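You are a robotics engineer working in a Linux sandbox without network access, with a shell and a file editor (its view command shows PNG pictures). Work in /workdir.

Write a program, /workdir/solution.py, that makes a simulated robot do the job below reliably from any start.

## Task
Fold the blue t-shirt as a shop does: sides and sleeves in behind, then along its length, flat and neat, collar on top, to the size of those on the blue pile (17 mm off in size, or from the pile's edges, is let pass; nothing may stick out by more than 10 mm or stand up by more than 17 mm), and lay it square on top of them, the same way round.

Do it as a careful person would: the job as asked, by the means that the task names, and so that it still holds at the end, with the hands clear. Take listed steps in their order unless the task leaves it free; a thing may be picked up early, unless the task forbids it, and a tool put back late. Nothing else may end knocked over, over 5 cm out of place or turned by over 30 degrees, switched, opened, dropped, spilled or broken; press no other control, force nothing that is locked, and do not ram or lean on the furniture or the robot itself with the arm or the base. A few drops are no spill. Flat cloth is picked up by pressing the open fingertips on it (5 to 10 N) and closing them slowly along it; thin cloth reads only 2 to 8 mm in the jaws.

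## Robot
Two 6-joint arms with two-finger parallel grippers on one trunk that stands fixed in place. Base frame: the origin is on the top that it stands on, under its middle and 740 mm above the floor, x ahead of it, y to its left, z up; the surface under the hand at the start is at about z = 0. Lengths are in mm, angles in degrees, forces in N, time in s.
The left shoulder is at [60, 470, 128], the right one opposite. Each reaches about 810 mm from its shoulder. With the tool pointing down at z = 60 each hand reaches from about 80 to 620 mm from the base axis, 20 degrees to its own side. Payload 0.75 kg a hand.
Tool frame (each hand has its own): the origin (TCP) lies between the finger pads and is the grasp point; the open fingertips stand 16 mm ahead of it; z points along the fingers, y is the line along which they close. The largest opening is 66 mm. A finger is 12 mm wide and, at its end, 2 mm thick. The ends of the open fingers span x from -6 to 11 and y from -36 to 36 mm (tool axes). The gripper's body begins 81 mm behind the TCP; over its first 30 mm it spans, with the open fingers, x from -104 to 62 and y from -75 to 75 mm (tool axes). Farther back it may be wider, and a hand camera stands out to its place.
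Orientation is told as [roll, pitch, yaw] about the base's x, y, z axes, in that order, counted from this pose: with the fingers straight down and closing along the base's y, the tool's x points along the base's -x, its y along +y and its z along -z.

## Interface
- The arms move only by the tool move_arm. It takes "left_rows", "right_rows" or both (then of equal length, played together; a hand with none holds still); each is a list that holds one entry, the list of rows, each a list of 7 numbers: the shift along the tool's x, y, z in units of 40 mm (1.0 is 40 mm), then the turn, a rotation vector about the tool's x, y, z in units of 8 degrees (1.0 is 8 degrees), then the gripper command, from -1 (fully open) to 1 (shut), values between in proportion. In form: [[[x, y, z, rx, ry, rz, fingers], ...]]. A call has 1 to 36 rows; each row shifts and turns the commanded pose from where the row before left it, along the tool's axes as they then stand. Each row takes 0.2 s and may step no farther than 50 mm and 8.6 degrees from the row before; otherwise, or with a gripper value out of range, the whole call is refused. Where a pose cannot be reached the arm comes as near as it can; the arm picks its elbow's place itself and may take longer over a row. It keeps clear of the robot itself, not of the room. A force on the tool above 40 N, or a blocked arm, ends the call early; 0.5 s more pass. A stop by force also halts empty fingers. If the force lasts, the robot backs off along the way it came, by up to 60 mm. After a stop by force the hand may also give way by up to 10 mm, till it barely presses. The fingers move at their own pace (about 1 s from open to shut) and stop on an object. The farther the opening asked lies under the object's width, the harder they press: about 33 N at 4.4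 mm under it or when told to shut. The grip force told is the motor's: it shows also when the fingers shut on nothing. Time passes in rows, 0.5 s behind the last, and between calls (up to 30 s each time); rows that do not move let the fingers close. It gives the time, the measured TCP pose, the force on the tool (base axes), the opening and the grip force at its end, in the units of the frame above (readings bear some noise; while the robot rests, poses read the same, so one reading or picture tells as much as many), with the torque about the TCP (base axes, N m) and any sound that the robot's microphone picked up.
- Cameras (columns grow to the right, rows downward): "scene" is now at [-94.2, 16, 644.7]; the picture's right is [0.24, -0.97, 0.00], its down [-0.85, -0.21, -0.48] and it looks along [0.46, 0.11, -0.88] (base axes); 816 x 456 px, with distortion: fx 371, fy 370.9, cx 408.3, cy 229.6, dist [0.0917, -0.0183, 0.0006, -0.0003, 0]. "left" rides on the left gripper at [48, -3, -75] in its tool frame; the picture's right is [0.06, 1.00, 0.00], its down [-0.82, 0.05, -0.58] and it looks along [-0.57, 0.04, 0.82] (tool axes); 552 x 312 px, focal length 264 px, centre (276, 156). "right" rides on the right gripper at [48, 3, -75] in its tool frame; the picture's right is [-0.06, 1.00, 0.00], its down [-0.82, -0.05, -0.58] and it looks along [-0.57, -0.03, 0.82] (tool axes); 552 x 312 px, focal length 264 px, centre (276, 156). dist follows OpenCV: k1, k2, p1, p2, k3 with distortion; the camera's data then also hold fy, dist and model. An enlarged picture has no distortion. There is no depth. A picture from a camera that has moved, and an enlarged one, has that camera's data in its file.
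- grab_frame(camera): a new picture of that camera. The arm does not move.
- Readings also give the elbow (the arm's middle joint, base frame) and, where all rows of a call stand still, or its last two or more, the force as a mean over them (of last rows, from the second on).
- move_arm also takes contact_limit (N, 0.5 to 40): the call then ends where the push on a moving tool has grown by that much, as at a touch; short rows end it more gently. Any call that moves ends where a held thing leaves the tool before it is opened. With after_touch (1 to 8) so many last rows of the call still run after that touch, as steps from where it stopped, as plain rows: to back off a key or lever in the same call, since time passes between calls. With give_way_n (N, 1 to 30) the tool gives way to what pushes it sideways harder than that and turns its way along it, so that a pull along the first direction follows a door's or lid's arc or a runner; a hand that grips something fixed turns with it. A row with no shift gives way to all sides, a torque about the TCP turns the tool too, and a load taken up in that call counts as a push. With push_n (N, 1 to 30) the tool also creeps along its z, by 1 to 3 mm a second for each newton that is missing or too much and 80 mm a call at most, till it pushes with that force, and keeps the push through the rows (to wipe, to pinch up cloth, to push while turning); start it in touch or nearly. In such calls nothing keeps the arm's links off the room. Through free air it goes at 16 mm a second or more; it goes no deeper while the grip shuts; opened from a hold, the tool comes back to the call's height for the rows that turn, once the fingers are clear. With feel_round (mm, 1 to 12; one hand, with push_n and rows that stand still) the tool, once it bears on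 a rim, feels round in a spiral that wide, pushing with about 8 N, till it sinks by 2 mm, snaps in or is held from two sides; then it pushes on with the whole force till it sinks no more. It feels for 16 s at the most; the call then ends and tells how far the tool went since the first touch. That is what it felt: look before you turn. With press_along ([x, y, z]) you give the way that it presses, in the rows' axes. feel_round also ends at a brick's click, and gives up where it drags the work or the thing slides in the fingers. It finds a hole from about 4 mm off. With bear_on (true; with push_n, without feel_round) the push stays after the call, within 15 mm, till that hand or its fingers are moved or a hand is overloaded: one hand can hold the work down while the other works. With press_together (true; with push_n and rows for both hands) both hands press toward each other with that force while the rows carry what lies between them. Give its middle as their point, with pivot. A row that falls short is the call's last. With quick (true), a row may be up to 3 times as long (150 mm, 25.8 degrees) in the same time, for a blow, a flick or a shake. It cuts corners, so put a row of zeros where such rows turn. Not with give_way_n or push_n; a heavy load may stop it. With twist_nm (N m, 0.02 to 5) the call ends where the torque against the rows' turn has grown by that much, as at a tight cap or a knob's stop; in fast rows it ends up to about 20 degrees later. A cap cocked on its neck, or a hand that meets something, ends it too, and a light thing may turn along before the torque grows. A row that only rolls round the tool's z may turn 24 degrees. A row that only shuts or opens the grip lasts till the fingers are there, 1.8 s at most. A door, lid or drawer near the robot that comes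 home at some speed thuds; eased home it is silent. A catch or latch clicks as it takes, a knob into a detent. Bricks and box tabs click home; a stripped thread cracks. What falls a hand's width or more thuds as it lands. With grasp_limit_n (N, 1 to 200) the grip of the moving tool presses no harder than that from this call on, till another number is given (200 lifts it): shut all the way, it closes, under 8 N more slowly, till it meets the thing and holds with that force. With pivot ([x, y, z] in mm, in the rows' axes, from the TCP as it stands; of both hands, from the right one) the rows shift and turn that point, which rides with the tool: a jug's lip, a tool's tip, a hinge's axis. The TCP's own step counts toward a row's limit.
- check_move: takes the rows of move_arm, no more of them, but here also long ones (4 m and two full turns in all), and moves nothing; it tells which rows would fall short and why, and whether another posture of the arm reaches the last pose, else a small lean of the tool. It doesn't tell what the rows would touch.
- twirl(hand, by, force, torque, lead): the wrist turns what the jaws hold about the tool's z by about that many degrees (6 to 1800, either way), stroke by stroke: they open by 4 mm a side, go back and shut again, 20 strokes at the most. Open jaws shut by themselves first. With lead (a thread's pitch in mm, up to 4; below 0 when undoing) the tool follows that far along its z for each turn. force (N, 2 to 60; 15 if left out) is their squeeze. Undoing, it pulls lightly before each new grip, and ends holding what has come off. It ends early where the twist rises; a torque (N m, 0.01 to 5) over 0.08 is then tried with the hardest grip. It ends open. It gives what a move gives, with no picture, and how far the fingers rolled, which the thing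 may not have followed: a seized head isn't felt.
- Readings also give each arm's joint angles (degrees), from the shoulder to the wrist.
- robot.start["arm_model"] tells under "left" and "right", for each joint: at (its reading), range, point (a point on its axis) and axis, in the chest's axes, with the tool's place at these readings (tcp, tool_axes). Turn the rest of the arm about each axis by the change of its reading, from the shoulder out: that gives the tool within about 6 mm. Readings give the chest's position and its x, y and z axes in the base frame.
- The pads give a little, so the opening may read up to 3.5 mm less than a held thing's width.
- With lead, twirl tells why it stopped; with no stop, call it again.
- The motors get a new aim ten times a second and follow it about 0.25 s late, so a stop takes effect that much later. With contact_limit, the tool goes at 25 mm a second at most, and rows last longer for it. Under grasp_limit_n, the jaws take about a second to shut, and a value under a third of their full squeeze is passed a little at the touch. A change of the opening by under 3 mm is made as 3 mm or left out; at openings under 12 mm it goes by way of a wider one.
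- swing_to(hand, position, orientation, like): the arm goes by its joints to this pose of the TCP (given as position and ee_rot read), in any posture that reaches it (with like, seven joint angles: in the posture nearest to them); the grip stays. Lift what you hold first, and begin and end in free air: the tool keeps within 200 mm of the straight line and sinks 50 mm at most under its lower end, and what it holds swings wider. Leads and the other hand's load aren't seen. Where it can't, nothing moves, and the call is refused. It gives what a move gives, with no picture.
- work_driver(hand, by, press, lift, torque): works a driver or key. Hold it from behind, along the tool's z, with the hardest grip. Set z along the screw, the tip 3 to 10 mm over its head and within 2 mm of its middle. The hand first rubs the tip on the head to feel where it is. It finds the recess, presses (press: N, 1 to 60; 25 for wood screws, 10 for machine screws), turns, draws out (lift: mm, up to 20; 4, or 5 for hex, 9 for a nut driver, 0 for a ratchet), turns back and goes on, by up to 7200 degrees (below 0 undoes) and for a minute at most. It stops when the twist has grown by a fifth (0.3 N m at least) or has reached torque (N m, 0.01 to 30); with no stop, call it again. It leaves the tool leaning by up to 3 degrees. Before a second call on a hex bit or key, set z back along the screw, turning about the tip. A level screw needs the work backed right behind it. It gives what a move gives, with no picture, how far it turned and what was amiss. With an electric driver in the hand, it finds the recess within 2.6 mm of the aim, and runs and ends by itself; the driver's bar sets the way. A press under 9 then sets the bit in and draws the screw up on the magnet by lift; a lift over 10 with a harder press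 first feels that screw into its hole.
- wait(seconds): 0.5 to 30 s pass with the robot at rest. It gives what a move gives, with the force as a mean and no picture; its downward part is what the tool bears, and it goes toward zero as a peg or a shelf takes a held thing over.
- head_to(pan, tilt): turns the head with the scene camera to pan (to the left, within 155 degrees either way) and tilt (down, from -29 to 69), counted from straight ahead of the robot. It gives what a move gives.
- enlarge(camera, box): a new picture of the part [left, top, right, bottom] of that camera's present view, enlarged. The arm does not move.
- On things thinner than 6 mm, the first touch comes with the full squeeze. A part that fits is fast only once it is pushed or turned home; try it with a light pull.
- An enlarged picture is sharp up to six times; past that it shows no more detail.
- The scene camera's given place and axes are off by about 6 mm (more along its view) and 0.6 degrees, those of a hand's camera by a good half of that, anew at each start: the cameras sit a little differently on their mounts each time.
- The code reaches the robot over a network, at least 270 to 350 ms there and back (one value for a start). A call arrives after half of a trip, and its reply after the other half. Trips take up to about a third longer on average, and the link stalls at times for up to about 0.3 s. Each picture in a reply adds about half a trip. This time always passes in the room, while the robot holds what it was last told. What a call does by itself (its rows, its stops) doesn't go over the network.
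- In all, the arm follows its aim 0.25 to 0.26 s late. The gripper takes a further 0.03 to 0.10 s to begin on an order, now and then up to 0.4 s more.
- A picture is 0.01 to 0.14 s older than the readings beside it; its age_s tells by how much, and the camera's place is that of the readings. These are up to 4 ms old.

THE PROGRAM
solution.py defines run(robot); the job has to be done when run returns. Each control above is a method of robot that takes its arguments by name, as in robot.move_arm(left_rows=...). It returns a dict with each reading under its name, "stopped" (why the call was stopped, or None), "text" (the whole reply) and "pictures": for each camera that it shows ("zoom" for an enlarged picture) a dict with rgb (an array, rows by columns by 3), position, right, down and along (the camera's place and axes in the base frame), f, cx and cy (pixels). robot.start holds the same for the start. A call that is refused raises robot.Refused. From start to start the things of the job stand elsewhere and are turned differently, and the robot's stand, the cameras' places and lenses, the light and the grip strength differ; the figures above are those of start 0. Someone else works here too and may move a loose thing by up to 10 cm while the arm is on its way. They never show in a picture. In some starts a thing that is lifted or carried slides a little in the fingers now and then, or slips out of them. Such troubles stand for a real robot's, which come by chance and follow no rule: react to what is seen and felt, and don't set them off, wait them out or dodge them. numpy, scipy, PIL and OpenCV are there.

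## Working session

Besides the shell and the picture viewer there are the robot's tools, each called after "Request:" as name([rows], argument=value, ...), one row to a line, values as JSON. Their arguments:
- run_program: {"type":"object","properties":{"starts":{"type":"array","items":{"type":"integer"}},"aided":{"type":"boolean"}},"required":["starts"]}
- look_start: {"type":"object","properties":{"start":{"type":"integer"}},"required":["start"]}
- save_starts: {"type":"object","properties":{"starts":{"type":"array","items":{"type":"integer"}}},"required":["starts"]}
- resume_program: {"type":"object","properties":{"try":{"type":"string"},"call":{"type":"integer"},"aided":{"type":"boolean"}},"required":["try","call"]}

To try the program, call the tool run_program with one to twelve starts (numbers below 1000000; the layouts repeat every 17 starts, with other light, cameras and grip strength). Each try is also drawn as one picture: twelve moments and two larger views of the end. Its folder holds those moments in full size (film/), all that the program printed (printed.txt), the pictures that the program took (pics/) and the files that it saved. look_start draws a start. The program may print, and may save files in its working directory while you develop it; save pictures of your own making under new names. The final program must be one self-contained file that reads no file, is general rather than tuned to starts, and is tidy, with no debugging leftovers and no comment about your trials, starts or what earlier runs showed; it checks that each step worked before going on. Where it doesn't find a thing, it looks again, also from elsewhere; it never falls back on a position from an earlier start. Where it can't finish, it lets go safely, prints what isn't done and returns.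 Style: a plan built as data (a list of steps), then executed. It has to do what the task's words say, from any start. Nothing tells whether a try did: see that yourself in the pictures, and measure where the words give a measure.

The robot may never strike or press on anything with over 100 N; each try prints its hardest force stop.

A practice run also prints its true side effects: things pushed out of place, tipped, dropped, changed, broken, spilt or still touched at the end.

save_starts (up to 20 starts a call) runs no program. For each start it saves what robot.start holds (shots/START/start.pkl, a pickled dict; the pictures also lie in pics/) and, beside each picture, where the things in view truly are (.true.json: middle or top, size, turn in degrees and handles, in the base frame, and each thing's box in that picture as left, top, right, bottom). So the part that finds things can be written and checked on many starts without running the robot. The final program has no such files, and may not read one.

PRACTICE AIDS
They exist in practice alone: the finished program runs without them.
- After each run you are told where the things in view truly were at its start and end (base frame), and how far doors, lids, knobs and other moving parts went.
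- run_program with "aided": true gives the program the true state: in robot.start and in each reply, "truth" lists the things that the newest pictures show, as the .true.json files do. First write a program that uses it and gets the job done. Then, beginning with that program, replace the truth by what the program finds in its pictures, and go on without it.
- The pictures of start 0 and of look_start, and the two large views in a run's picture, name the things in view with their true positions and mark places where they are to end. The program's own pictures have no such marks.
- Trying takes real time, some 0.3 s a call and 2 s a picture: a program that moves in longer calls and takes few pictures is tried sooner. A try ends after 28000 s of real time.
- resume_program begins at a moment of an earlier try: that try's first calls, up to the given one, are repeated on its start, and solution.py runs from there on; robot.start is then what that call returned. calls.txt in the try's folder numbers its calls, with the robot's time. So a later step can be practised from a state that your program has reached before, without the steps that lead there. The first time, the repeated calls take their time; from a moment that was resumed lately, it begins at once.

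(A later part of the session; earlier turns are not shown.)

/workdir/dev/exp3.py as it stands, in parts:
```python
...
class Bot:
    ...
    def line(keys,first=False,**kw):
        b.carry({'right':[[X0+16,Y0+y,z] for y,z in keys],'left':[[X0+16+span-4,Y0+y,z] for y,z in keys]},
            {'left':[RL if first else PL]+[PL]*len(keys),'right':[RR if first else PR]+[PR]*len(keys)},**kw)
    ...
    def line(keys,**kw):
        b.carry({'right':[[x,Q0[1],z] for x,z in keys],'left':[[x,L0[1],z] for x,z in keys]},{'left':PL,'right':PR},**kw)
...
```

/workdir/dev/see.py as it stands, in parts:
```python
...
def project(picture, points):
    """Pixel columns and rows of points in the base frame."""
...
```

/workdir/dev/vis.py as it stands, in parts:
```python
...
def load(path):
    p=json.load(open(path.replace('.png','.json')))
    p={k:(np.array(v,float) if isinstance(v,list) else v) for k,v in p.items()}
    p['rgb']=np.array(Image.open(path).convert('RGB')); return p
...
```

Request:
run_program(starts=[1,3,4,7,8,11,15,16], aided=true)

```text
start 1: the program ran to its end; ended at 22 s after 18 calls; force stops 0; side effects: none; picture: runs/006_start1/film.png
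truly, at the start (base frame, mm): blue t-shirt middle [291.0, 87.0, 2.0], its own corners (two of the hem, then the upper outer ends) [[37.0, 216.0, 2.0], [87.0, -113.0, 2.0], [443.0, -145.0, 3.0], [366.0, 354.0, 3.0]], the middle of its top edge [492.0, 118.0, 2.0], 100% lying open; folded blue t-shirt middle [253.0, -287.0, 31.0], turned -92.0 degrees; folded blue t-shirt middle [263.0, -297.0, 10.0], turned -94.0 degrees
truly, at the end (base frame, mm): blue t-shirt middle [291.0, 87.0, 2.0], its own corners (two of the hem, then the upper outer ends) [[37.0, 216.0, 2.0], [87.0, -113.0, 2.0], [443.0, -145.0, 3.0], [366.0, 354.0, 3.0]], the middle of its top edge [492.0, 118.0, 2.0], 100% lying open; folded blue t-shirt middle [253.0, -287.0, 31.0], turned -92.0 degrees; folded blue t-shirt middle [263.0, -297.0, 10.0], turned -94.0 degrees
'left': ([530.0, 260.0, 50.0], [-0.0, -30.0, -90.0], 0.0), 'right': ([530.0, -40.0, 50.0], [-2.4, -30.0, 90.0], 0.0)} t=8.3 stop=None
   left tip=[528.5, 262.9, 52.6] r=[0.0, -29.6, -89.8] F=[-3.7, 2.0, 3.0] T=[0.1, 0.21, -0.14] w=0.0 gf=21.4 q=[12.2, 30.3, 0.0, 82.7, 32.3, 64.2, -91.4]
   right tip=[532.4, -44.6, 42.4] r=[-2.1, -28.6, 89.6] F=[-14.4, -10.2, -0.1] T=[-0.22, 0.13, 0.11] w=0.0 gf=24.7 q=[34.8, 50.0, 0.0, 48.4, 24.2, 64.5, -61.5]
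[3] cal n=5 {} real=2.0 cmd={'left': ([360.0, 200.0, 50.0], [-0.0, -30.0, -90.0], 0.0), 'right': ([360.0, 20.0, 50.0], [0.0, -30.0, 90.0], 0.0)} t=11.0 stop=None
   left tip=[364.6, 202.4, 47.8] r=[0.1, -29.4, -90.1] F=[5.4, -3.3, 0.8] T=[0.03, 0.1, -0.14] w=0.0 gf=21.5 q=[27.9, 8.7, 0.0, 118.1, 37.7, 45.0, -87.5]
   right tip=[363.7, 18.7, 38.0] r=[-0.3, -28.5, 90.5] F=[6.2, 7.9, -0.2] T=[-0.19, 0.09, 0.11] w=0.0 gf=24.2 q=[51.8, 33.4, 0.0, 79.7, 23.8, 46.3, -52.0]
[4] cal n=6 {} real=2.1 cmd={'left': ([150.0, 280.0, 50.0], [-0.0, -27.5, -90.0], 0.0), 'right': ([150.0, 60.0, 50.0], [4.8, -30.1, 90.0], 0.0)} t=13.9 stop=None
   left tip=[153.8, 282.0, 50.5] r=[0.7, -27.4, -90.4] F=[3.0, -0.9, 3.9] T=[0.05, 0.15, -0.04] w=0.0 gf=21.3 q=[44.0, -34.7, 0.0, 158.5, 30.2, 40.1, -66.9]
   right tip=[152.1, 60.0, 47.7] r=[3.7, -29.4, 90.8] F=[0.1, 0.9, 4.4] T=[-0.23, 0.02, 0.1] w=0.0 gf=24.1 q=[75.8, 23.6, 0.0, 95.1, 19.1, 35.2, -29.1]
[5] cal n=11 {} real=3.4 cmd={'left': ([270.0, -130.0, 90.0], [-0.0, -30.0, -90.0], 0.0), 'right': ([270.0, -330.0, 90.0], [0.0, -30.0, 90.0], 0.0)} t=17.8 stop=None
   left tip=[273.5, -122.9, 80.2] r=[0.5, -28.3, -90.3] F=[-5.9, 13.4, -1.2] T=[0.18, 0.13, -0.04] w=0.0 gf=21.5 q=[66.6, 40.0, 0.0, 59.5, 12.8, 54.8, -28.7]
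   right tip=[273.5, -330.2, 92.9] r=[-1.0, -29.7, 91.0] F=[0.8, -0.5, 4.7] T=[-0.05, 0.2, 0.17] w=0.0 gf=24.9 q=[8.8, -19.8, 0.0, 139.8, 34.5, 59.5, -99.7]
[6] cal n=6 {} real=2.0 cmd={'left': ([160.0, -110.0, 90.0], [-4.8, -30.1, -90.0], 0.0), 'right': ([60.0, -300.0, 90.0], [0.0, -25.0, 90.0], 0.0)} t=20.5 stop=None
   left tip=[170.4, -109.6, 98.7] r=[-3.8, -28.0, -90.6] F=[4.7, -16.5, -0.6] T=[0.26, -0.04, -0.04] w=0.0 gf=21.4 q=[75.3, 30.3, 0.0, 72.8, 13.7, 51.5, -22.4]
   right tip=[79.9, -304.7, 113.7] r=[-0.7, -24.8, 90.3] F=[1.5, 2.8, 2.9] T=[-0.27, 0.15, 0.0] w=0.0 gf=24.1 q=[76.6, -57.7, 0.0, 153.3, 5.8, 60.2, -15.3]
   !! right hand out of reach, approached as far as the arm can: row 5 (row 5: the arm would meet the robot's body; short by 8.0 mm and 0.0 degrees)

start 3: the program ran to its end; ended at 23 s after 18 calls; force stops 0; side effects: none; picture: runs/006_start3/film.png
truly, at the start (base frame, mm): blue t-shirt middle [299.0, 110.0, 2.0], its own corners (two of the hem, then the upper outer ends) [[81.0, 295.0, 2.0], [55.0, -37.0, 2.0], [394.0, -150.0, 3.0], [433.0, 353.0, 3.0]], the middle of its top edge [501.0, 95.0, 2.0], 100% lying open; folded blue t-shirt middle [108.0, -236.0, 31.0], turned -94.0 degrees; folded blue t-shirt middle [117.0, -249.0, 10.0], turned -97.0 degrees
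truly, at the end (base frame, mm): blue t-shirt middle [299.0, 110.0, 2.0], its own corners (two of the hem, then the upper outer ends) [[81.0, 295.0, 2.0], [55.0, -37.0, 2.0], [394.0, -150.0, 3.0], [433.0, 353.0, 3.0]], the middle of its top edge [501.0, 95.0, 2.0], 100% lying open; folded blue t-shirt middle [108.0, -236.0, 31.0], turned -94.0 degrees
ft': ([530.0, 260.0, 50.0], [-0.0, -30.0, -90.0], 0.0), 'right': ([530.0, -40.0, 50.0], [-2.4, -30.0, 90.0], 0.0)} t=8.4 stop=None
   left tip=[527.9, 262.1, 49.0] r=[-0.7, -29.3, -89.8] F=[-8.1, 2.1, 0.2] T=[0.11, 0.21, -0.14] w=0.0 gf=22.3 q=[12.3, 30.9, 0.0, 82.2, 32.1, 64.6, -91.3]
   right tip=[530.1, -42.8, 45.5] r=[-2.2, -28.8, 89.9] F=[-8.3, -5.8, 1.0] T=[-0.17, 0.09, 0.11] w=0.0 gf=25.3 q=[35.0, 49.5, 0.0, 48.7, 24.3, 64.5, -61.6]
[3] cal n=5 {} real=2.2 cmd={'left': ([360.0, 200.0, 50.0], [-0.0, -30.0, -90.0], 0.0), 'right': ([360.0, 20.0, 50.0], [0.0, -30.0, 90.0], 0.0)} t=11.4 stop=None
   left tip=[362.8, 202.3, 50.9] r=[0.2, -29.5, -90.4] F=[4.6, -1.9, 1.8] T=[0.12, 0.12, -0.12] w=0.0 gf=22.2 q=[28.1, 8.1, 0.0, 118.2, 37.6, 45.3, -87.3]
   right tip=[361.0, 18.5, 38.5] r=[-0.1, -28.4, 90.4] F=[6.1, 8.6, -0.9] T=[-0.14, 0.04, 0.07] w=0.0 gf=24.5 q=[52.0, 33.2, 0.0, 80.0, 23.9, 46.4, -51.9]
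[4] cal n=6 {} real=2.3 cmd={'left': ([150.0, 280.0, 50.0], [-0.0, -27.5, -90.0], 0.0), 'right': ([150.0, 60.0, 50.0], [4.8, -30.1, 90.0], 0.0)} t=14.5 stop=None
   left tip=[154.3, 281.2, 51.7] r=[0.6, -27.4, -90.4] F=[2.5, -0.8, 3.6] T=[0.11, 0.08, -0.1] w=0.0 gf=21.9 q=[44.1, -34.6, 0.0, 158.1, 30.1, 40.4, -66.6]
   right tip=[153.1, 58.8, 47.3] r=[3.5, -29.4, 90.9] F=[0.7, 1.0, 3.1] T=[-0.15, -0.06, 0.06] w=0.0 gf=24.9 q=[75.7, 23.4, 0.0, 95.4, 19.0, 35.0, -29.3]
[5] cal n=11 {} real=3.5 cmd={'left': ([270.0, -130.0, 90.0], [-0.0, -30.0, -90.0], 0.0), 'right': ([270.0, -330.0, 90.0], [0.0, -30.0, 90.0], 0.0)} t=18.6 stop=None
   left tip=[270.0, -125.2, 80.8] r=[0.2, -28.5, -90.1] F=[-4.7, 13.1, -0.3] T=[0.18, 0.1, -0.05] w=0.0 gf=22.8 q=[67.0, 40.1, 0.0, 59.2, 12.9, 54.8, -28.1]
   right tip=[270.8, -330.4, 93.4] r=[-0.9, -29.7, 90.9] F=[-0.4, -0.6, 4.4] T=[-0.04, 0.13, 0.15] w=0.0 gf=24.9 q=[8.9, -20.4, 0.0, 140.2, 34.4, 59.7, -99.5]
[6] cal n=6 {} real=2.1 cmd={'left': ([160.0, -110.0, 90.0], [-4.8, -30.1, -90.0], 0.0), 'right': ([60.0, -300.0, 90.0], [0.0, -25.0, 90.0], 0.0)} t=21.6 stop=None
   left tip=[168.1, -111.2, 99.4] r=[-4.0, -28.0, -90.5] F=[3.7, -14.6, -1.4] T=[-0.22, -0.09, 0.01] w=0.0 gf=22.3 q=[75.5, 30.5, 0.0, 72.3, 13.9, 51.8, -22.3]
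   right tip=[79.1, -304.5, 116.1] r=[-0.5, -24.9, 90.3] F=[-0.4, 3.1, 3.2] T=[-0.16, 0.1, 0.06] w=0.0 gf=25.0 q=[76.8, -57.8, 0.0, 152.9, 5.9, 60.7, -15.3]
   !! right hand out of reach, approached as far as the arm can: row 5 (row 5: the arm would meet the robot's body; short by 7.0 mm and 0.0 degrees)

start 4: the program ran to its end; ended at 23 s after 18 calls; force stops 0; side effects: none; picture: runs/006_start4/film.png
truly, at the start (base frame, mm): blue t-shirt middle [276.0, 220.0, 2.0], its own corners (two of the hem, then the upper outer ends) [[2.0, 301.0, 2.0], [112.0, -14.0, 2.0], [467.0, 20.0, 3.0], [301.0, 496.0, 3.0]], the middle of its top edge [467.0, 287.0, 2.0], 100% lying open; folded blue t-shirt middle [192.0, -231.0, 31.0], turned -89.0 degrees; folded blue t-shirt middle [203.0, -239.0, 10.0], turned -92.0 degrees
truly, at the end (base frame, mm): blue t-shirt middle [276.0, 220.0, 2.0], its own corners (two of the hem, then the upper outer ends) [[2.0, 301.0, 2.0], [112.0, -14.0, 2.0], [467.0, 20.0, 3.0], [301.0, 496.0, 3.0]], the middle of its top edge [467.0, 287.0, 2.0], 100% lying open; folded blue t-shirt middle [192.0, -231.0, 31.0], turned -89.0 degrees; folded blue t-shirt middle [203.0, -239.0, 10.0], turned -92.0 degrees
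left': ([530.0, 260.0, 50.0], [-0.0, -30.0, -90.0], 0.0), 'right': ([530.0, -40.0, 50.0], [-2.4, -30.0, 90.0], 0.0)} t=8.7 stop=None
   left tip=[527.1, 264.1, 52.7] r=[-0.5, -29.4, -89.6] F=[-8.9, 3.1, 2.0] T=[0.12, 0.11, -0.13] w=0.0 gf=22.9 q=[12.0, 30.2, 0.0, 82.6, 32.2, 64.7, -91.2]
   right tip=[529.1, -39.2, 52.5] r=[-1.4, -29.9, 89.5] F=[-12.4, -9.2, 0.6] T=[-0.2, 0.1, 0.08] w=0.0 gf=20.5 q=[34.9, 49.5, 0.0, 47.7, 25.5, 65.4, -61.4]
[3] cal n=5 {} real=2.1 cmd={'left': ([360.0, 200.0, 50.0], [-0.0, -30.0, -90.0], 0.0), 'right': ([360.0, 20.0, 50.0], [0.0, -30.0, 90.0], 0.0)} t=11.6 stop=None
   left tip=[363.2, 201.1, 50.0] r=[0.2, -29.7, -90.2] F=[4.0, -2.6, 2.1] T=[0.07, 0.11, -0.12] w=0.0 gf=23.1 q=[28.1, 8.4, 0.0, 118.2, 38.0, 45.1, -87.5]
   right tip=[358.6, 21.3, 47.6] r=[0.2, -29.8, 90.1] F=[4.5, 7.6, -1.0] T=[-0.17, 0.1, 0.07] w=0.0 gf=20.1 q=[52.0, 32.2, 0.0, 80.4, 25.4, 46.2, -52.5]
[4] cal n=6 {} real=2.3 cmd={'left': ([150.0, 280.0, 50.0], [-0.0, -27.5, -90.0], 0.0), 'right': ([150.0, 60.0, 50.0], [4.8, -30.1, 90.0], 0.0)} t=14.6 stop=None
   left tip=[154.3, 279.0, 53.0] r=[0.8, -27.5, -90.5] F=[0.4, 0.1, 4.7] T=[0.11, 0.05, -0.09] w=0.0 gf=22.9 q=[44.9, -34.5, 0.0, 157.8, 29.7, 40.1, -65.7]
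   right tip=[153.0, 61.0, 57.8] r=[4.1, -30.7, 90.3] F=[0.7, 0.2, 3.7] T=[-0.17, -0.01, 0.12] w=0.0 gf=20.6 q=[75.5, 22.5, 0.0, 95.2, 20.2, 35.2, -29.7]
[5] cal n=11 {} real=3.2 cmd={'left': ([270.0, -130.0, 90.0], [-0.0, -30.0, -90.0], 0.0), 'right': ([270.0, -330.0, 90.0], [0.0, -30.0, 90.0], 0.0)} t=18.6 stop=None
   left tip=[272.2, -125.9, 85.1] r=[0.3, -28.6, -90.1] F=[-5.4, 15.2, -0.4] T=[0.2, 0.17, -0.05] w=0.0 gf=23.3 q=[66.8, 40.3, 0.0, 58.1, 13.0, 55.7, -28.2]
   right tip=[267.9, -327.0, 93.2] r=[-0.5, -30.9, 90.7] F=[0.2, -0.5, 3.8] T=[-0.07, 0.2, 0.15] w=0.0 gf=20.0 q=[8.9, -20.5, 0.0, 140.8, 35.9, 59.7, -100.2]
[6] cal n=6 {} real=2.0 cmd={'left': ([160.0, -110.0, 90.0], [-4.8, -30.1, -90.0], 0.0), 'right': ([60.0, -300.0, 90.0], [0.0, -25.0, 90.0], 0.0)} t=21.4 stop=None
   left tip=[168.4, -110.2, 101.0] r=[-4.2, -28.1, -90.2] F=[3.8, -16.5, -0.8] T=[0.29, -0.07, -0.08] w=0.0 gf=22.6 q=[75.4, 30.2, 0.0, 72.6, 14.0, 51.7, -22.1]
   right tip=[79.1, -303.6, 112.7] r=[0.0, -25.5, 90.0] F=[-0.3, 1.8, -1.4] T=[-0.26, 0.14, 0.01] w=0.0 gf=20.8 q=[75.4, -57.9, 0.0, 153.7, 7.2, 59.6, -17.0]
   !! right hand out of reach, approached as far as the arm can: row 5 (row 5: the arm would meet the robot's body; short by 8.0 mm and 0.0 degrees)

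start 7: the program ran to its end; ended at 24 s after 18 calls; force stops 0; side effects: none; picture: runs/006_start7/film.png
truly, at the start (base frame, mm): blue t-shirt middle [289.0, 208.0, 2.0], its own corners (two of the hem, then the upper outer ends) [[24.0, 313.0, 2.0], [105.0, -10.0, 2.0], [462.0, -9.0, 3.0], [339.0, 480.0, 3.0]], the middle of its top edge [486.0, 257.0, 2.0], 100% lying open; folded blue t-shirt middle [250.0, -201.0, 31.0], turned -82.0 degrees; folded blue t-shirt middle [264.0, -202.0, 10.0], turned -85.0 degrees
truly, at the end (base frame, mm): blue t-shirt middle [289.0, 208.0, 2.0], its own corners (two of the hem, then the upper outer ends) [[24.0, 313.0, 2.0], [105.0, -10.0, 2.0], [462.0, -9.0, 3.0], [339.0, 480.0, 3.0]], the middle of its top edge [486.0, 257.0, 2.0], 100% lying open; folded blue t-shirt middle [250.0, -201.0, 31.0], turned -82.0 degrees; folded blue t-shirt middle [264.0, -202.0, 10.0], turned -85.0 degrees
ft': ([530.0, 260.0, 50.0], [-0.0, -30.0, -90.0], 0.0), 'right': ([530.0, -40.0, 50.0], [-2.4, -30.0, 90.0], 0.0)} t=8.7 stop=None
   left tip=[529.2, 262.7, 50.2] r=[-0.6, -29.4, -89.7] F=[-5.7, 1.2, 1.6] T=[0.09, 0.18, -0.17] w=0.0 gf=26.5 q=[12.1, 30.9, 0.0, 82.0, 32.1, 64.7, -91.2]
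   right tip=[528.3, -44.8, 47.5] r=[-2.0, -28.8, 90.0] F=[-12.7, -8.5, 0.5] T=[-0.23, 0.18, 0.13] w=0.0 gf=23.4 q=[34.9, 48.8, 0.0, 49.7, 24.5, 64.5, -61.9]
[3] cal n=5 {} real=2.2 cmd={'left': ([360.0, 200.0, 50.0], [-0.0, -30.0, -90.0], 0.0), 'right': ([360.0, 20.0, 50.0], [0.0, -30.0, 90.0], 0.0)} t=11.8 stop=None
   left tip=[361.8, 201.6, 50.9] r=[-0.1, -29.4, -90.1] F=[3.5, -2.0, 1.4] T=[0.08, 0.16, -0.17] w=0.0 gf=25.7 q=[28.3, 8.2, 0.0, 118.2, 37.4, 45.5, -86.7]
   right tip=[360.5, 17.6, 41.4] r=[-0.3, -28.4, 90.4] F=[6.0, 6.7, -0.2] T=[-0.19, 0.07, 0.13] w=0.0 gf=23.1 q=[52.1, 32.6, 0.0, 80.4, 23.7, 46.3, -51.7]
[4] cal n=6 {} real=1.9 cmd={'left': ([150.0, 280.0, 50.0], [-0.0, -27.5, -90.0], 0.0), 'right': ([150.0, 60.0, 50.0], [4.8, -30.1, 90.0], 0.0)} t=15.1 stop=None
   left tip=[153.4, 280.9, 51.3] r=[0.6, -27.1, -90.4] F=[1.1, 1.0, 3.5] T=[0.17, 0.15, -0.17] w=0.0 gf=26.1 q=[44.7, -34.5, 0.0, 158.0, 29.5, 40.2, -65.6]
   right tip=[152.4, 57.3, 48.6] r=[3.4, -29.3, 90.9] F=[-0.8, 0.8, 3.3] T=[-0.24, 0.02, 0.1] w=0.0 gf=23.7 q=[75.8, 23.1, 0.0, 95.7, 18.6, 35.1, -28.8]
[5] cal n=11 {} real=3.1 cmd={'left': ([270.0, -130.0, 90.0], [-0.0, -30.0, -90.0], 0.0), 'right': ([270.0, -330.0, 90.0], [0.0, -30.0, 90.0], 0.0)} t=19.3 stop=None
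   left tip=[272.6, -125.5, 83.8] r=[0.1, -28.4, -89.9] F=[-4.4, 12.7, -0.1] T=[0.27, 0.15, -0.06] w=0.0 gf=25.9 q=[66.7, 40.5, 0.0, 58.0, 12.9, 55.8, -28.0]
   right tip=[270.1, -329.4, 93.7] r=[-0.6, -29.9, 90.5] F=[0.6, 0.2, 3.3] T=[-0.06, 0.21, 0.16] w=0.0 gf=23.5 q=[9.0, -20.4, 0.0, 140.2, 34.7, 59.8, -99.2]
[6] cal n=6 {} real=2.2 cmd={'left': ([160.0, -110.0, 90.0], [-4.8, -30.1, -90.0], 0.0), 'right': ([60.0, -300.0, 90.0], [0.0, -25.0, 90.0], 0.0)} t=22.4 stop=None
   left tip=[168.0, -109.2, 98.5] r=[-4.2, -27.7, -90.4] F=[4.2, -16.1, -0.1] T=[0.28, 0.01, -0.09] w=0.0 gf=25.8 q=[75.5, 30.3, 0.0, 72.8, 14.0, 51.8, -22.3]
   right tip=[79.8, -306.2, 113.6] r=[-0.7, -24.7, 90.2] F=[1.5, 0.2, -0.1] T=[-0.17, 0.11, 0.04] w=0.0 gf=23.4 q=[76.6, -58.0, 0.0, 153.3, 5.7, 60.6, -15.3]
   !! right hand out of reach, approached as far as the arm can: row 5 (row 5: the arm would meet the robot's body; short by 8.0 mm and 0.0 degrees)

start 8: the program ran to its end; ended at 23 s after 18 calls; force stops 0; side effects: none; picture: runs/006_start8/film.png
truly, at the start (base frame, mm): blue t-shirt middle [306.0, 121.0, 2.0], its own corners (two of the hem, then the upper outer ends) [[73.0, 286.0, 2.0], [76.0, -47.0, 2.0], [423.0, -130.0, 3.0], [419.0, 374.0, 3.0]], the middle of its top edge [509.0, 123.0, 2.0], 100% lying open; folded blue t-shirt middle [169.0, -247.0, 31.0], turned -92.0 degrees; folded blue t-shirt middle [180.0, -257.0, 10.0], turned -94.0 degrees
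truly, at the end (base frame, mm): blue t-shirt middle [306.0, 121.0, 2.0], its own corners (two of the hem, then the upper outer ends) [[73.0, 286.0, 2.0], [76.0, -47.0, 2.0], [423.0, -130.0, 3.0], [419.0, 374.0, 3.0]], the middle of its top edge [509.0, 123.0, 2.0], 100% lying open; folded blue t-shirt middle [169.0, -247.0, 31.0], turned -92.0 degrees; folded blue t-shirt middle [180.0, -257.0, 10.0], turned -94.0 degrees
left': ([530.0, 260.0, 50.0], [-0.0, -30.0, -90.0], 0.0), 'right': ([530.0, -40.0, 50.0], [-2.4, -30.0, 90.0], 0.0)} t=8.4 stop=None
   left tip=[529.1, 264.4, 49.4] r=[-0.8, -29.3, -89.7] F=[-10.1, 1.4, 0.8] T=[0.09, 0.23, -0.14] w=0.0 gf=16.9 q=[12.0, 31.0, 0.0, 81.9, 32.1, 64.9, -91.3]
   right tip=[526.4, -41.0, 51.7] r=[-1.5, -30.1, 89.5] F=[-14.6, -9.8, 0.0] T=[-0.18, 0.14, 0.1] w=0.0 gf=17.7 q=[34.9, 48.4, 0.0, 50.1, 25.9, 64.1, -62.0]
[3] cal n=5 {} real=2.3 cmd={'left': ([360.0, 200.0, 50.0], [-0.0, -30.0, -90.0], 0.0), 'right': ([360.0, 20.0, 50.0], [0.0, -30.0, 90.0], 0.0)} t=11.4 stop=None
   left tip=[361.2, 201.9, 49.4] r=[-0.1, -29.4, -90.1] F=[5.3, -2.3, 1.3] T=[0.11, 0.21, -0.18] w=0.0 gf=16.2 q=[28.3, 8.3, 0.0, 118.4, 37.6, 45.2, -86.9]
   right tip=[360.6, 21.9, 46.1] r=[-0.1, -29.9, 90.1] F=[4.4, 5.7, 0.7] T=[-0.14, 0.05, 0.11] w=0.0 gf=17.1 q=[52.0, 32.4, 0.0, 80.4, 25.3, 45.7, -52.5]
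[4] cal n=6 {} real=2.3 cmd={'left': ([150.0, 280.0, 50.0], [-0.0, -27.5, -90.0], 0.0), 'right': ([150.0, 60.0, 50.0], [4.8, -30.1, 90.0], 0.0)} t=14.5 stop=None
   left tip=[155.4, 280.3, 49.4] r=[0.8, -27.2, -90.7] F=[2.4, -1.0, 3.1] T=[0.15, 0.09, -0.16] w=0.0 gf=16.8 q=[44.3, -33.8, 0.0, 158.1, 30.1, 39.6, -66.9]
   right tip=[148.8, 58.4, 57.5] r=[3.9, -30.5, 90.7] F=[0.3, 2.0, 5.8] T=[-0.24, 0.02, 0.09] w=0.0 gf=17.5 q=[76.0, 22.0, 0.0, 96.0, 19.8, 34.9, -29.4]
[5] cal n=11 {} real=3.5 cmd={'left': ([270.0, -130.0, 90.0], [-0.0, -30.0, -90.0], 0.0), 'right': ([270.0, -330.0, 90.0], [0.0, -30.0, 90.0], 0.0)} t=18.8 stop=None
   left tip=[273.9, -124.5, 84.9] r=[0.2, -28.7, -89.9] F=[-2.6, 7.1, 0.5] T=[0.19, 0.21, -0.05] w=0.0 gf=16.6 q=[66.6, 40.0, 0.0, 58.6, 13.1, 55.4, -28.3]
   right tip=[269.0, -330.3, 93.6] r=[-0.3, -30.9, 90.7] F=[1.5, 0.4, 4.0] T=[-0.06, 0.24, 0.17] w=0.0 gf=17.2 q=[7.9, -20.2, 0.0, 140.5, 35.7, 60.4, -101.0]
[6] cal n=6 {} real=2.3 cmd={'left': ([160.0, -110.0, 90.0], [-4.8, -30.1, -90.0], 0.0), 'right': ([60.0, -300.0, 90.0], [0.0, -25.0, 90.0], 0.0)} t=21.6 stop=None
   left tip=[169.2, -109.2, 97.3] r=[-3.8, -27.7, -90.7] F=[4.5, -15.7, -0.1] T=[0.29, -0.08, -0.09] w=0.0 gf=16.2 q=[75.4, 30.4, 0.0, 72.8, 13.7, 51.6, -22.4]
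   right tip=[79.3, -301.4, 116.1] r=[-0.2, -25.8, 89.9] F=[0.3, 2.2, 1.6] T=[-0.26, 0.1, 0.01] w=0.0 gf=17.2 q=[76.4, -57.7, 0.0, 153.1, 6.5, 59.5, -15.6]
   !! right hand out of reach, approached as far as the arm can: row 5 (row 5: the arm would meet the robot's body; short by 8.0 mm and 0.0 degrees)

start 11: the program ran to its end; ended at 22 s after 18 calls; force stops 0; side effects: none; picture: runs/006_start11/film.png
truly, at the start (base frame, mm): blue t-shirt middle [288.0, 166.0, 2.0], its own corners (two of the hem, then the upper outer ends) [[18.0, 258.0, 2.0], [115.0, -61.0, 2.0], [471.0, -42.0, 3.0], [324.0, 441.0, 3.0]], the middle of its top edge [482.0, 225.0, 2.0], 100% lying open; folded blue t-shirt middle [134.0, -231.0, 31.0], turned -98.0 degrees; folded blue t-shirt middle [143.0, -246.0, 10.0], turned -101.0 degrees
truly, at the end (base frame, mm): blue t-shirt middle [288.0, 166.0, 2.0], its own corners (two of the hem, then the upper outer ends) [[18.0, 258.0, 2.0], [115.0, -61.0, 2.0], [471.0, -42.0, 3.0], [324.0, 441.0, 3.0]], the middle of its top edge [482.0, 225.0, 2.0], 100% lying open; folded blue t-shirt middle [134.0, -231.0, 31.0], turned -98.0 degrees; folded blue t-shirt middle [143.0, -246.0, 10.0], turned -101.0 degrees
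ft': ([530.0, 260.0, 50.0], [-0.0, -30.0, -90.0], 0.0), 'right': ([530.0, -40.0, 50.0], [-2.4, -30.0, 90.0], 0.0)} t=8.5 stop=None
   left tip=[527.5, 265.0, 49.0] r=[-0.9, -29.2, -89.5] F=[-9.4, 2.3, 0.7] T=[0.1, 0.14, -0.13] w=0.0 gf=23.8 q=[12.0, 30.8, 0.0, 82.3, 31.9, 64.8, -91.1]
   right tip=[529.6, -45.2, 45.5] r=[-1.8, -28.7, 89.6] F=[-14.0, -9.8, -0.3] T=[-0.19, 0.11, 0.06] w=0.0 gf=23.4 q=[34.8, 49.2, 0.0, 49.3, 24.4, 64.6, -61.6]
[3] cal n=5 {} real=2.0 cmd={'left': ([360.0, 200.0, 50.0], [-0.0, -30.0, -90.0], 0.0), 'right': ([360.0, 20.0, 50.0], [0.0, -30.0, 90.0], 0.0)} t=11.3 stop=None
   left tip=[362.8, 200.1, 51.2] r=[-0.2, -29.3, -90.0] F=[5.8, -3.0, 0.2] T=[0.06, 0.11, -0.11] w=0.0 gf=24.6 q=[28.4, 8.5, 0.0, 117.6, 37.0, 45.7, -86.2]
   right tip=[359.9, 17.7, 42.2] r=[-0.1, -28.4, 90.3] F=[6.8, 7.8, -0.4] T=[-0.18, 0.08, 0.06] w=0.0 gf=23.2 q=[52.1, 32.6, 0.0, 80.2, 23.8, 46.7, -51.6]
[4] cal n=6 {} real=2.1 cmd={'left': ([150.0, 280.0, 50.0], [-0.0, -27.5, -90.0], 0.0), 'right': ([150.0, 60.0, 50.0], [4.8, -30.1, 90.0], 0.0)} t=14.3 stop=None
   left tip=[153.6, 279.7, 53.3] r=[0.4, -27.4, -90.1] F=[1.4, -1.3, 3.8] T=[0.15, 0.07, -0.09] w=0.0 gf=23.9 q=[44.8, -34.7, 0.0, 157.7, 29.5, 40.6, -65.1]
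   right tip=[154.0, 58.5, 50.0] r=[3.7, -29.6, 90.5] F=[0.4, 1.8, 3.2] T=[-0.2, 0.01, 0.14] w=0.0 gf=23.8 q=[75.6, 23.1, 0.0, 95.4, 19.2, 35.1, -29.1]
[5] cal n=11 {} real=3.1 cmd={'left': ([270.0, -130.0, 90.0], [-0.0, -30.0, -90.0], 0.0), 'right': ([270.0, -330.0, 90.0], [0.0, -30.0, 90.0], 0.0)} t=18.3 stop=None
   left tip=[271.9, -123.1, 81.5] r=[-0.1, -28.4, -90.0] F=[-5.9, 14.3, -1.1] T=[0.21, 0.1, -0.11] w=0.0 gf=23.2 q=[66.6, 39.9, 0.0, 59.4, 13.4, 55.1, -28.6]
   right tip=[272.5, -329.7, 95.0] r=[-0.7, -29.5, 90.6] F=[1.5, 0.4, 3.2] T=[-0.07, 0.25, 0.14] w=0.0 gf=23.0 q=[9.2, -20.1, 0.0, 139.6, 34.1, 59.8, -98.7]
[6] cal n=6 {} real=2.2 cmd={'left': ([160.0, -110.0, 90.0], [-4.8, -30.1, -90.0], 0.0), 'right': ([60.0, -300.0, 90.0], [0.0, -25.0, 90.0], 0.0)} t=21.1 stop=None
   left tip=[169.3, -111.7, 99.0] r=[-4.2, -27.9, -90.1] F=[4.9, -16.4, -1.0] T=[-0.06, -0.04, 0.0] w=0.0 gf=24.3 q=[75.4, 30.7, 0.0, 72.1, 13.9, 51.9, -22.0]
   right tip=[79.5, -304.0, 116.5] r=[-0.5, -24.8, 90.4] F=[-1.0, 1.8, 4.2] T=[-0.26, 0.15, 0.04] w=0.0 gf=23.4 q=[76.6, -57.4, 0.0, 152.7, 6.0, 60.7, -15.6]
   !! right hand out of reach, approached as far as the arm can: row 5 (row 5: the arm would meet the robot's body; short by 7.0 mm and 0.0 degrees)

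start 15: the program ran to its end; ended at 24 s after 18 calls; force stops 0; side effects: none; picture: runs/006_start15/film.png
truly, at the start (base frame, mm): blue t-shirt middle [276.0, 142.0, 2.0], its own corners (two of the hem, then the upper outer ends) [[15.0, 257.0, 2.0], [84.0, -69.0, 2.0], [441.0, -81.0, 3.0], [336.0, 413.0, 3.0]], the middle of its top edge [474.0, 184.0, 2.0], 100% lying open; folded blue t-shirt middle [246.0, -283.0, 31.0], turned -63.0 degrees; folded blue t-shirt middle [258.0, -289.0, 10.0], turned -66.0 degrees
truly, at the end (base frame, mm): blue t-shirt middle [276.0, 142.0, 2.0], its own corners (two of the hem, then the upper outer ends) [[15.0, 257.0, 2.0], [84.0, -69.0, 2.0], [441.0, -81.0, 3.0], [336.0, 413.0, 3.0]], the middle of its top edge [474.0, 184.0, 2.0], 100% lying open; folded blue t-shirt middle [246.0, -283.0, 31.0], turned -63.0 degrees; folded blue t-shirt middle [258.0, -289.0, 10.0], turned -66.0 degrees
: ([530.0, 260.0, 50.0], [-0.0, -30.0, -90.0], 0.0), 'right': ([530.0, -40.0, 50.0], [-2.4, -30.0, 90.0], 0.0)} t=8.8 stop=None
   left tip=[531.0, 264.6, 50.6] r=[-0.2, -29.5, -89.6] F=[-11.3, 2.5, -0.1] T=[0.11, -0.04, -0.04] w=0.0 gf=21.2 q=[11.9, 30.9, 0.0, 82.0, 32.2, 64.4, -91.3]
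   right tip=[527.1, -42.4, 53.2] r=[-1.9, -30.0, 89.8] F=[-14.0, -9.5, -0.2] T=[-0.16, 0.04, 0.02] w=0.0 gf=22.5 q=[34.8, 48.2, 0.0, 50.2, 25.7, 64.1, -62.3]
[3] cal n=5 {} real=2.0 cmd={'left': ([360.0, 200.0, 50.0], [-0.0, -30.0, -90.0], 0.0), 'right': ([360.0, 20.0, 50.0], [0.0, -30.0, 90.0], 0.0)} t=11.8 stop=None
   left tip=[364.3, 202.9, 51.0] r=[0.2, -29.5, -90.1] F=[6.0, -1.3, 0.6] T=[0.08, 0.11, -0.15] w=0.0 gf=20.7 q=[27.9, 8.3, 0.0, 118.0, 37.6, 45.4, -87.2]
   right tip=[359.7, 20.5, 49.1] r=[0.0, -29.7, 90.2] F=[5.2, 7.3, 0.0] T=[-0.14, 0.05, 0.1] w=0.0 gf=22.5 q=[52.0, 32.0, 0.0, 80.4, 25.0, 46.3, -52.3]
[4] cal n=6 {} real=2.3 cmd={'left': ([150.0, 280.0, 50.0], [-0.0, -27.5, -90.0], 0.0), 'right': ([150.0, 60.0, 50.0], [4.8, -30.1, 90.0], 0.0)} t=15.0 stop=None
   left tip=[154.4, 282.0, 51.2] r=[0.8, -27.1, -90.2] F=[2.8, -0.7, 3.3] T=[0.1, 0.01, -0.09] w=0.0 gf=21.2 q=[44.4, -34.7, 0.0, 158.1, 29.4, 40.2, -65.6]
   right tip=[150.7, 61.6, 58.6] r=[3.9, -30.9, 90.7] F=[0.2, 2.4, 2.9] T=[-0.17, -0.03, 0.11] w=0.0 gf=23.4 q=[75.8, 22.3, 0.0, 95.4, 20.3, 34.8, -30.0]
[5] cal n=11 {} real=3.1 cmd={'left': ([270.0, -130.0, 90.0], [-0.0, -30.0, -90.0], 0.0), 'right': ([270.0, -330.0, 90.0], [0.0, -30.0, 90.0], 0.0)} t=19.4 stop=None
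   left tip=[274.5, -123.7, 84.1] r=[0.2, -28.3, -90.1] F=[-5.7, 14.5, -1.3] T=[0.16, 0.13, 0.0] w=0.0 gf=21.3 q=[66.5, 40.2, 0.0, 58.3, 13.1, 55.8, -28.5]
   right tip=[270.1, -327.8, 92.5] r=[-0.4, -30.7, 90.6] F=[0.7, -0.3, 4.8] T=[-0.09, 0.17, 0.14] w=0.0 gf=23.1 q=[8.7, -19.9, 0.0, 140.4, 35.8, 59.7, -100.4]
[6] cal n=6 {} real=2.2 cmd={'left': ([160.0, -110.0, 90.0], [-4.8, -30.1, -90.0], 0.0), 'right': ([60.0, -300.0, 90.0], [0.0, -25.0, 90.0], 0.0)} t=22.6 stop=None
   left tip=[169.4, -109.4, 99.3] r=[-3.9, -27.7, -90.5] F=[2.9, -10.4, -0.9] T=[-0.17, -0.11, 0.06] w=0.0 gf=20.3 q=[75.4, 30.4, 0.0, 72.5, 13.6, 52.0, -22.1]
   right tip=[78.2, -305.7, 112.5] r=[-0.4, -25.4, 90.2] F=[0.4, -1.1, -3.1] T=[-0.17, 0.12, 0.0] w=0.0 gf=22.6 q=[76.7, -58.5, 0.0, 153.9, 6.2, 60.0, -15.4]
   !! right hand out of reach, approached as far as the arm can: row 5 (row 5: the arm would meet the robot's body; short by 10.0 mm and 0.0 degrees)

start 16: the program ran to its end; ended at 23 s after 18 calls; force stops 0; side effects: none; picture: runs/006_start16/film.png
truly, at the start (base frame, mm): blue t-shirt middle [248.0, 188.0, 2.0], its own corners (two of the hem, then the upper outer ends) [[-29.0, 258.0, 2.0], [94.0, -52.0, 2.0], [447.0, -4.0, 3.0], [261.0, 465.0, 3.0]], the middle of its top edge [436.0, 263.0, 2.0], 100% lying open; folded blue t-shirt middle [72.0, -223.0, 31.0], turned -72.0 degrees; folded blue t-shirt middle [85.0, -224.0, 10.0], turned -74.0 degrees
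truly, at the end (base frame, mm): blue t-shirt middle [248.0, 188.0, 2.0], its own corners (two of the hem, then the upper outer ends) [[-29.0, 258.0, 2.0], [94.0, -52.0, 2.0], [447.0, -4.0, 3.0], [261.0, 465.0, 3.0]], the middle of its top edge [436.0, 263.0, 2.0], 100% lying open; folded blue t-shirt middle [72.0, -223.0, 31.0], turned -72.0 degrees; folded blue t-shirt middle [85.0, -224.0, 10.0], turned -74.0 degrees
eft': ([530.0, 260.0, 50.0], [-0.0, -30.0, -90.0], 0.0), 'right': ([530.0, -40.0, 50.0], [-2.4, -30.0, 90.0], 0.0)} t=8.5 stop=None
   left tip=[527.9, 260.4, 50.0] r=[-0.5, -29.4, -89.7] F=[-7.8, 2.3, 0.6] T=[0.03, 0.19, -0.12] w=0.0 gf=20.2 q=[12.4, 30.7, 0.0, 82.4, 32.2, 64.3, -91.1]
   right tip=[527.8, -43.1, 46.2] r=[-2.0, -28.7, 89.9] F=[-12.8, -9.8, -0.1] T=[-0.19, 0.18, 0.13] w=0.0 gf=21.1 q=[35.1, 49.0, 0.0, 49.6, 24.4, 64.4, -61.7]
[3] cal n=5 {} real=2.1 cmd={'left': ([360.0, 200.0, 50.0], [-0.0, -30.0, -90.0], 0.0), 'right': ([360.0, 20.0, 50.0], [0.0, -30.0, 90.0], 0.0)} t=11.3 stop=None
   left tip=[362.1, 200.5, 50.5] r=[0.3, -29.6, -90.3] F=[4.9, -3.6, 1.9] T=[0.06, 0.12, -0.14] w=0.0 gf=20.0 q=[28.4, 8.2, 0.0, 118.3, 37.8, 45.0, -87.2]
   right tip=[362.8, 18.5, 42.3] r=[-0.5, -28.6, 90.4] F=[4.8, 4.7, 1.3] T=[-0.17, 0.07, 0.09] w=0.0 gf=20.1 q=[51.9, 32.8, 0.0, 80.1, 23.7, 46.2, -51.8]
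[4] cal n=6 {} real=2.5 cmd={'left': ([150.0, 280.0, 50.0], [-0.0, -27.5, -90.0], 0.0), 'right': ([150.0, 60.0, 50.0], [4.8, -30.1, 90.0], 0.0)} t=14.6 stop=None
   left tip=[152.0, 281.0, 51.8] r=[0.9, -27.7, -90.5] F=[0.6, -1.0, 4.9] T=[0.14, 0.18, -0.16] w=0.0 gf=20.3 q=[44.7, -35.3, 0.0, 158.5, 30.1, 40.0, -66.0]
   right tip=[154.8, 57.0, 47.7] r=[3.6, -29.6, 90.6] F=[0.1, 0.0, 1.9] T=[0.0, -0.05, 0.02] w=0.0 gf=20.6 q=[75.4, 23.1, 0.0, 95.9, 19.3, 34.7, -29.5]
[5] cal n=11 {} real=3.6 cmd={'left': ([270.0, -130.0, 90.0], [-0.0, -30.0, -90.0], 0.0), 'right': ([270.0, -330.0, 90.0], [0.0, -30.0, 90.0], 0.0)} t=18.6 stop=None
   left tip=[271.8, -124.9, 84.8] r=[0.1, -28.5, -89.9] F=[-5.2, 12.4, -0.1] T=[0.23, 0.16, -0.09] w=0.0 gf=20.0 q=[66.8, 40.1, 0.0, 58.4, 13.0, 55.6, -28.0]
   right tip=[270.3, -328.8, 93.8] r=[-0.7, -29.5, 90.7] F=[1.7, 0.9, 4.2] T=[-0.03, 0.23, 0.18] w=0.0 gf=20.3 q=[9.4, -20.4, 0.0, 140.1, 34.2, 59.6, -98.6]
[6] cal n=6 {} real=2.2 cmd={'left': ([160.0, -110.0, 90.0], [-4.8, -30.1, -90.0], 0.0), 'right': ([60.0, -300.0, 90.0], [0.0, -25.0, 90.0], 0.0)} t=21.5 stop=None
   left tip=[168.2, -110.1, 100.6] r=[-4.0, -28.2, -90.5] F=[4.0, -16.8, 0.6] T=[0.22, -0.01, -0.08] w=0.0 gf=20.4 q=[75.4, 30.2, 0.0, 72.8, 14.0, 51.5, -22.4]
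   right tip=[81.2, -302.3, 117.8] r=[-0.4, -24.9, 90.1] F=[-0.7, 1.8, 3.5] T=[-0.3, 0.14, 0.04] w=0.0 gf=20.0 q=[75.6, -57.1, 0.0, 152.4, 6.5, 60.6, -16.5]
   !! right hand out of reach, approached as far as the arm can: row 5 (row 5: the arm would meet the robot's body; short by 9.0 mm and 0.0 degrees)
```

```bash
cd /workdir; cat > /tmp/c.py <<'E'
import sys,glob,pickle; sys.path.insert(0,'dev')
from vis import load,json,Image
from see import *
ims=[]
for s in (4,8):
    log=pickle.load(open(f'runs/006_start{s}/log.pkl','rb'))
    for f,l in zip(sorted(glob.glob(f'runs/006_start{s}/pics/*zoom.png')),log[1:]):
        p=load(f); im=p['rgb'].copy(); R=l['R']
        for dx in(-6,0,11):
            x,y=project(p,l['tip']+R[:,0]*dx); cv2.circle(im,(int(x),int(y)),3,(0,255,0) if dx==0 else (255,255,0),-1)
        x,y=project(p,l['tip']); x2,y2=project(p,l['tip']-R[:,2]*60); cv2.line(im,(int(x),int(y)),(int(x2),int(y2)),(0,255,0))
        ims.append(im[80:380,250:570])
print({k:v for k,v in p.items() if k!='rgb'},p['rgb'].shape)
Image.fromarray(np.vstack([np.hstack(ims[i:i+5]) for i in range(0,20,5)])).save('/tmp/t.png')
E
python3 /tmp/c.py
```

```text
{'position': array([-9.540e+01,  1.000e-01,  6.419e+02]), 'right': array([ 8.e-04, -1.e+00,  0.e+00]), 'down': array([-8.982e-01, -7.000e-04, -4.396e-01]), 'along': array([ 4.396e-01,  4.000e-04, -8.982e-01]), 'f': 2142.4, 'cx': -761.8, 'cy': -65.2, 'age_s': 0.046} (453, 816, 3)
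```

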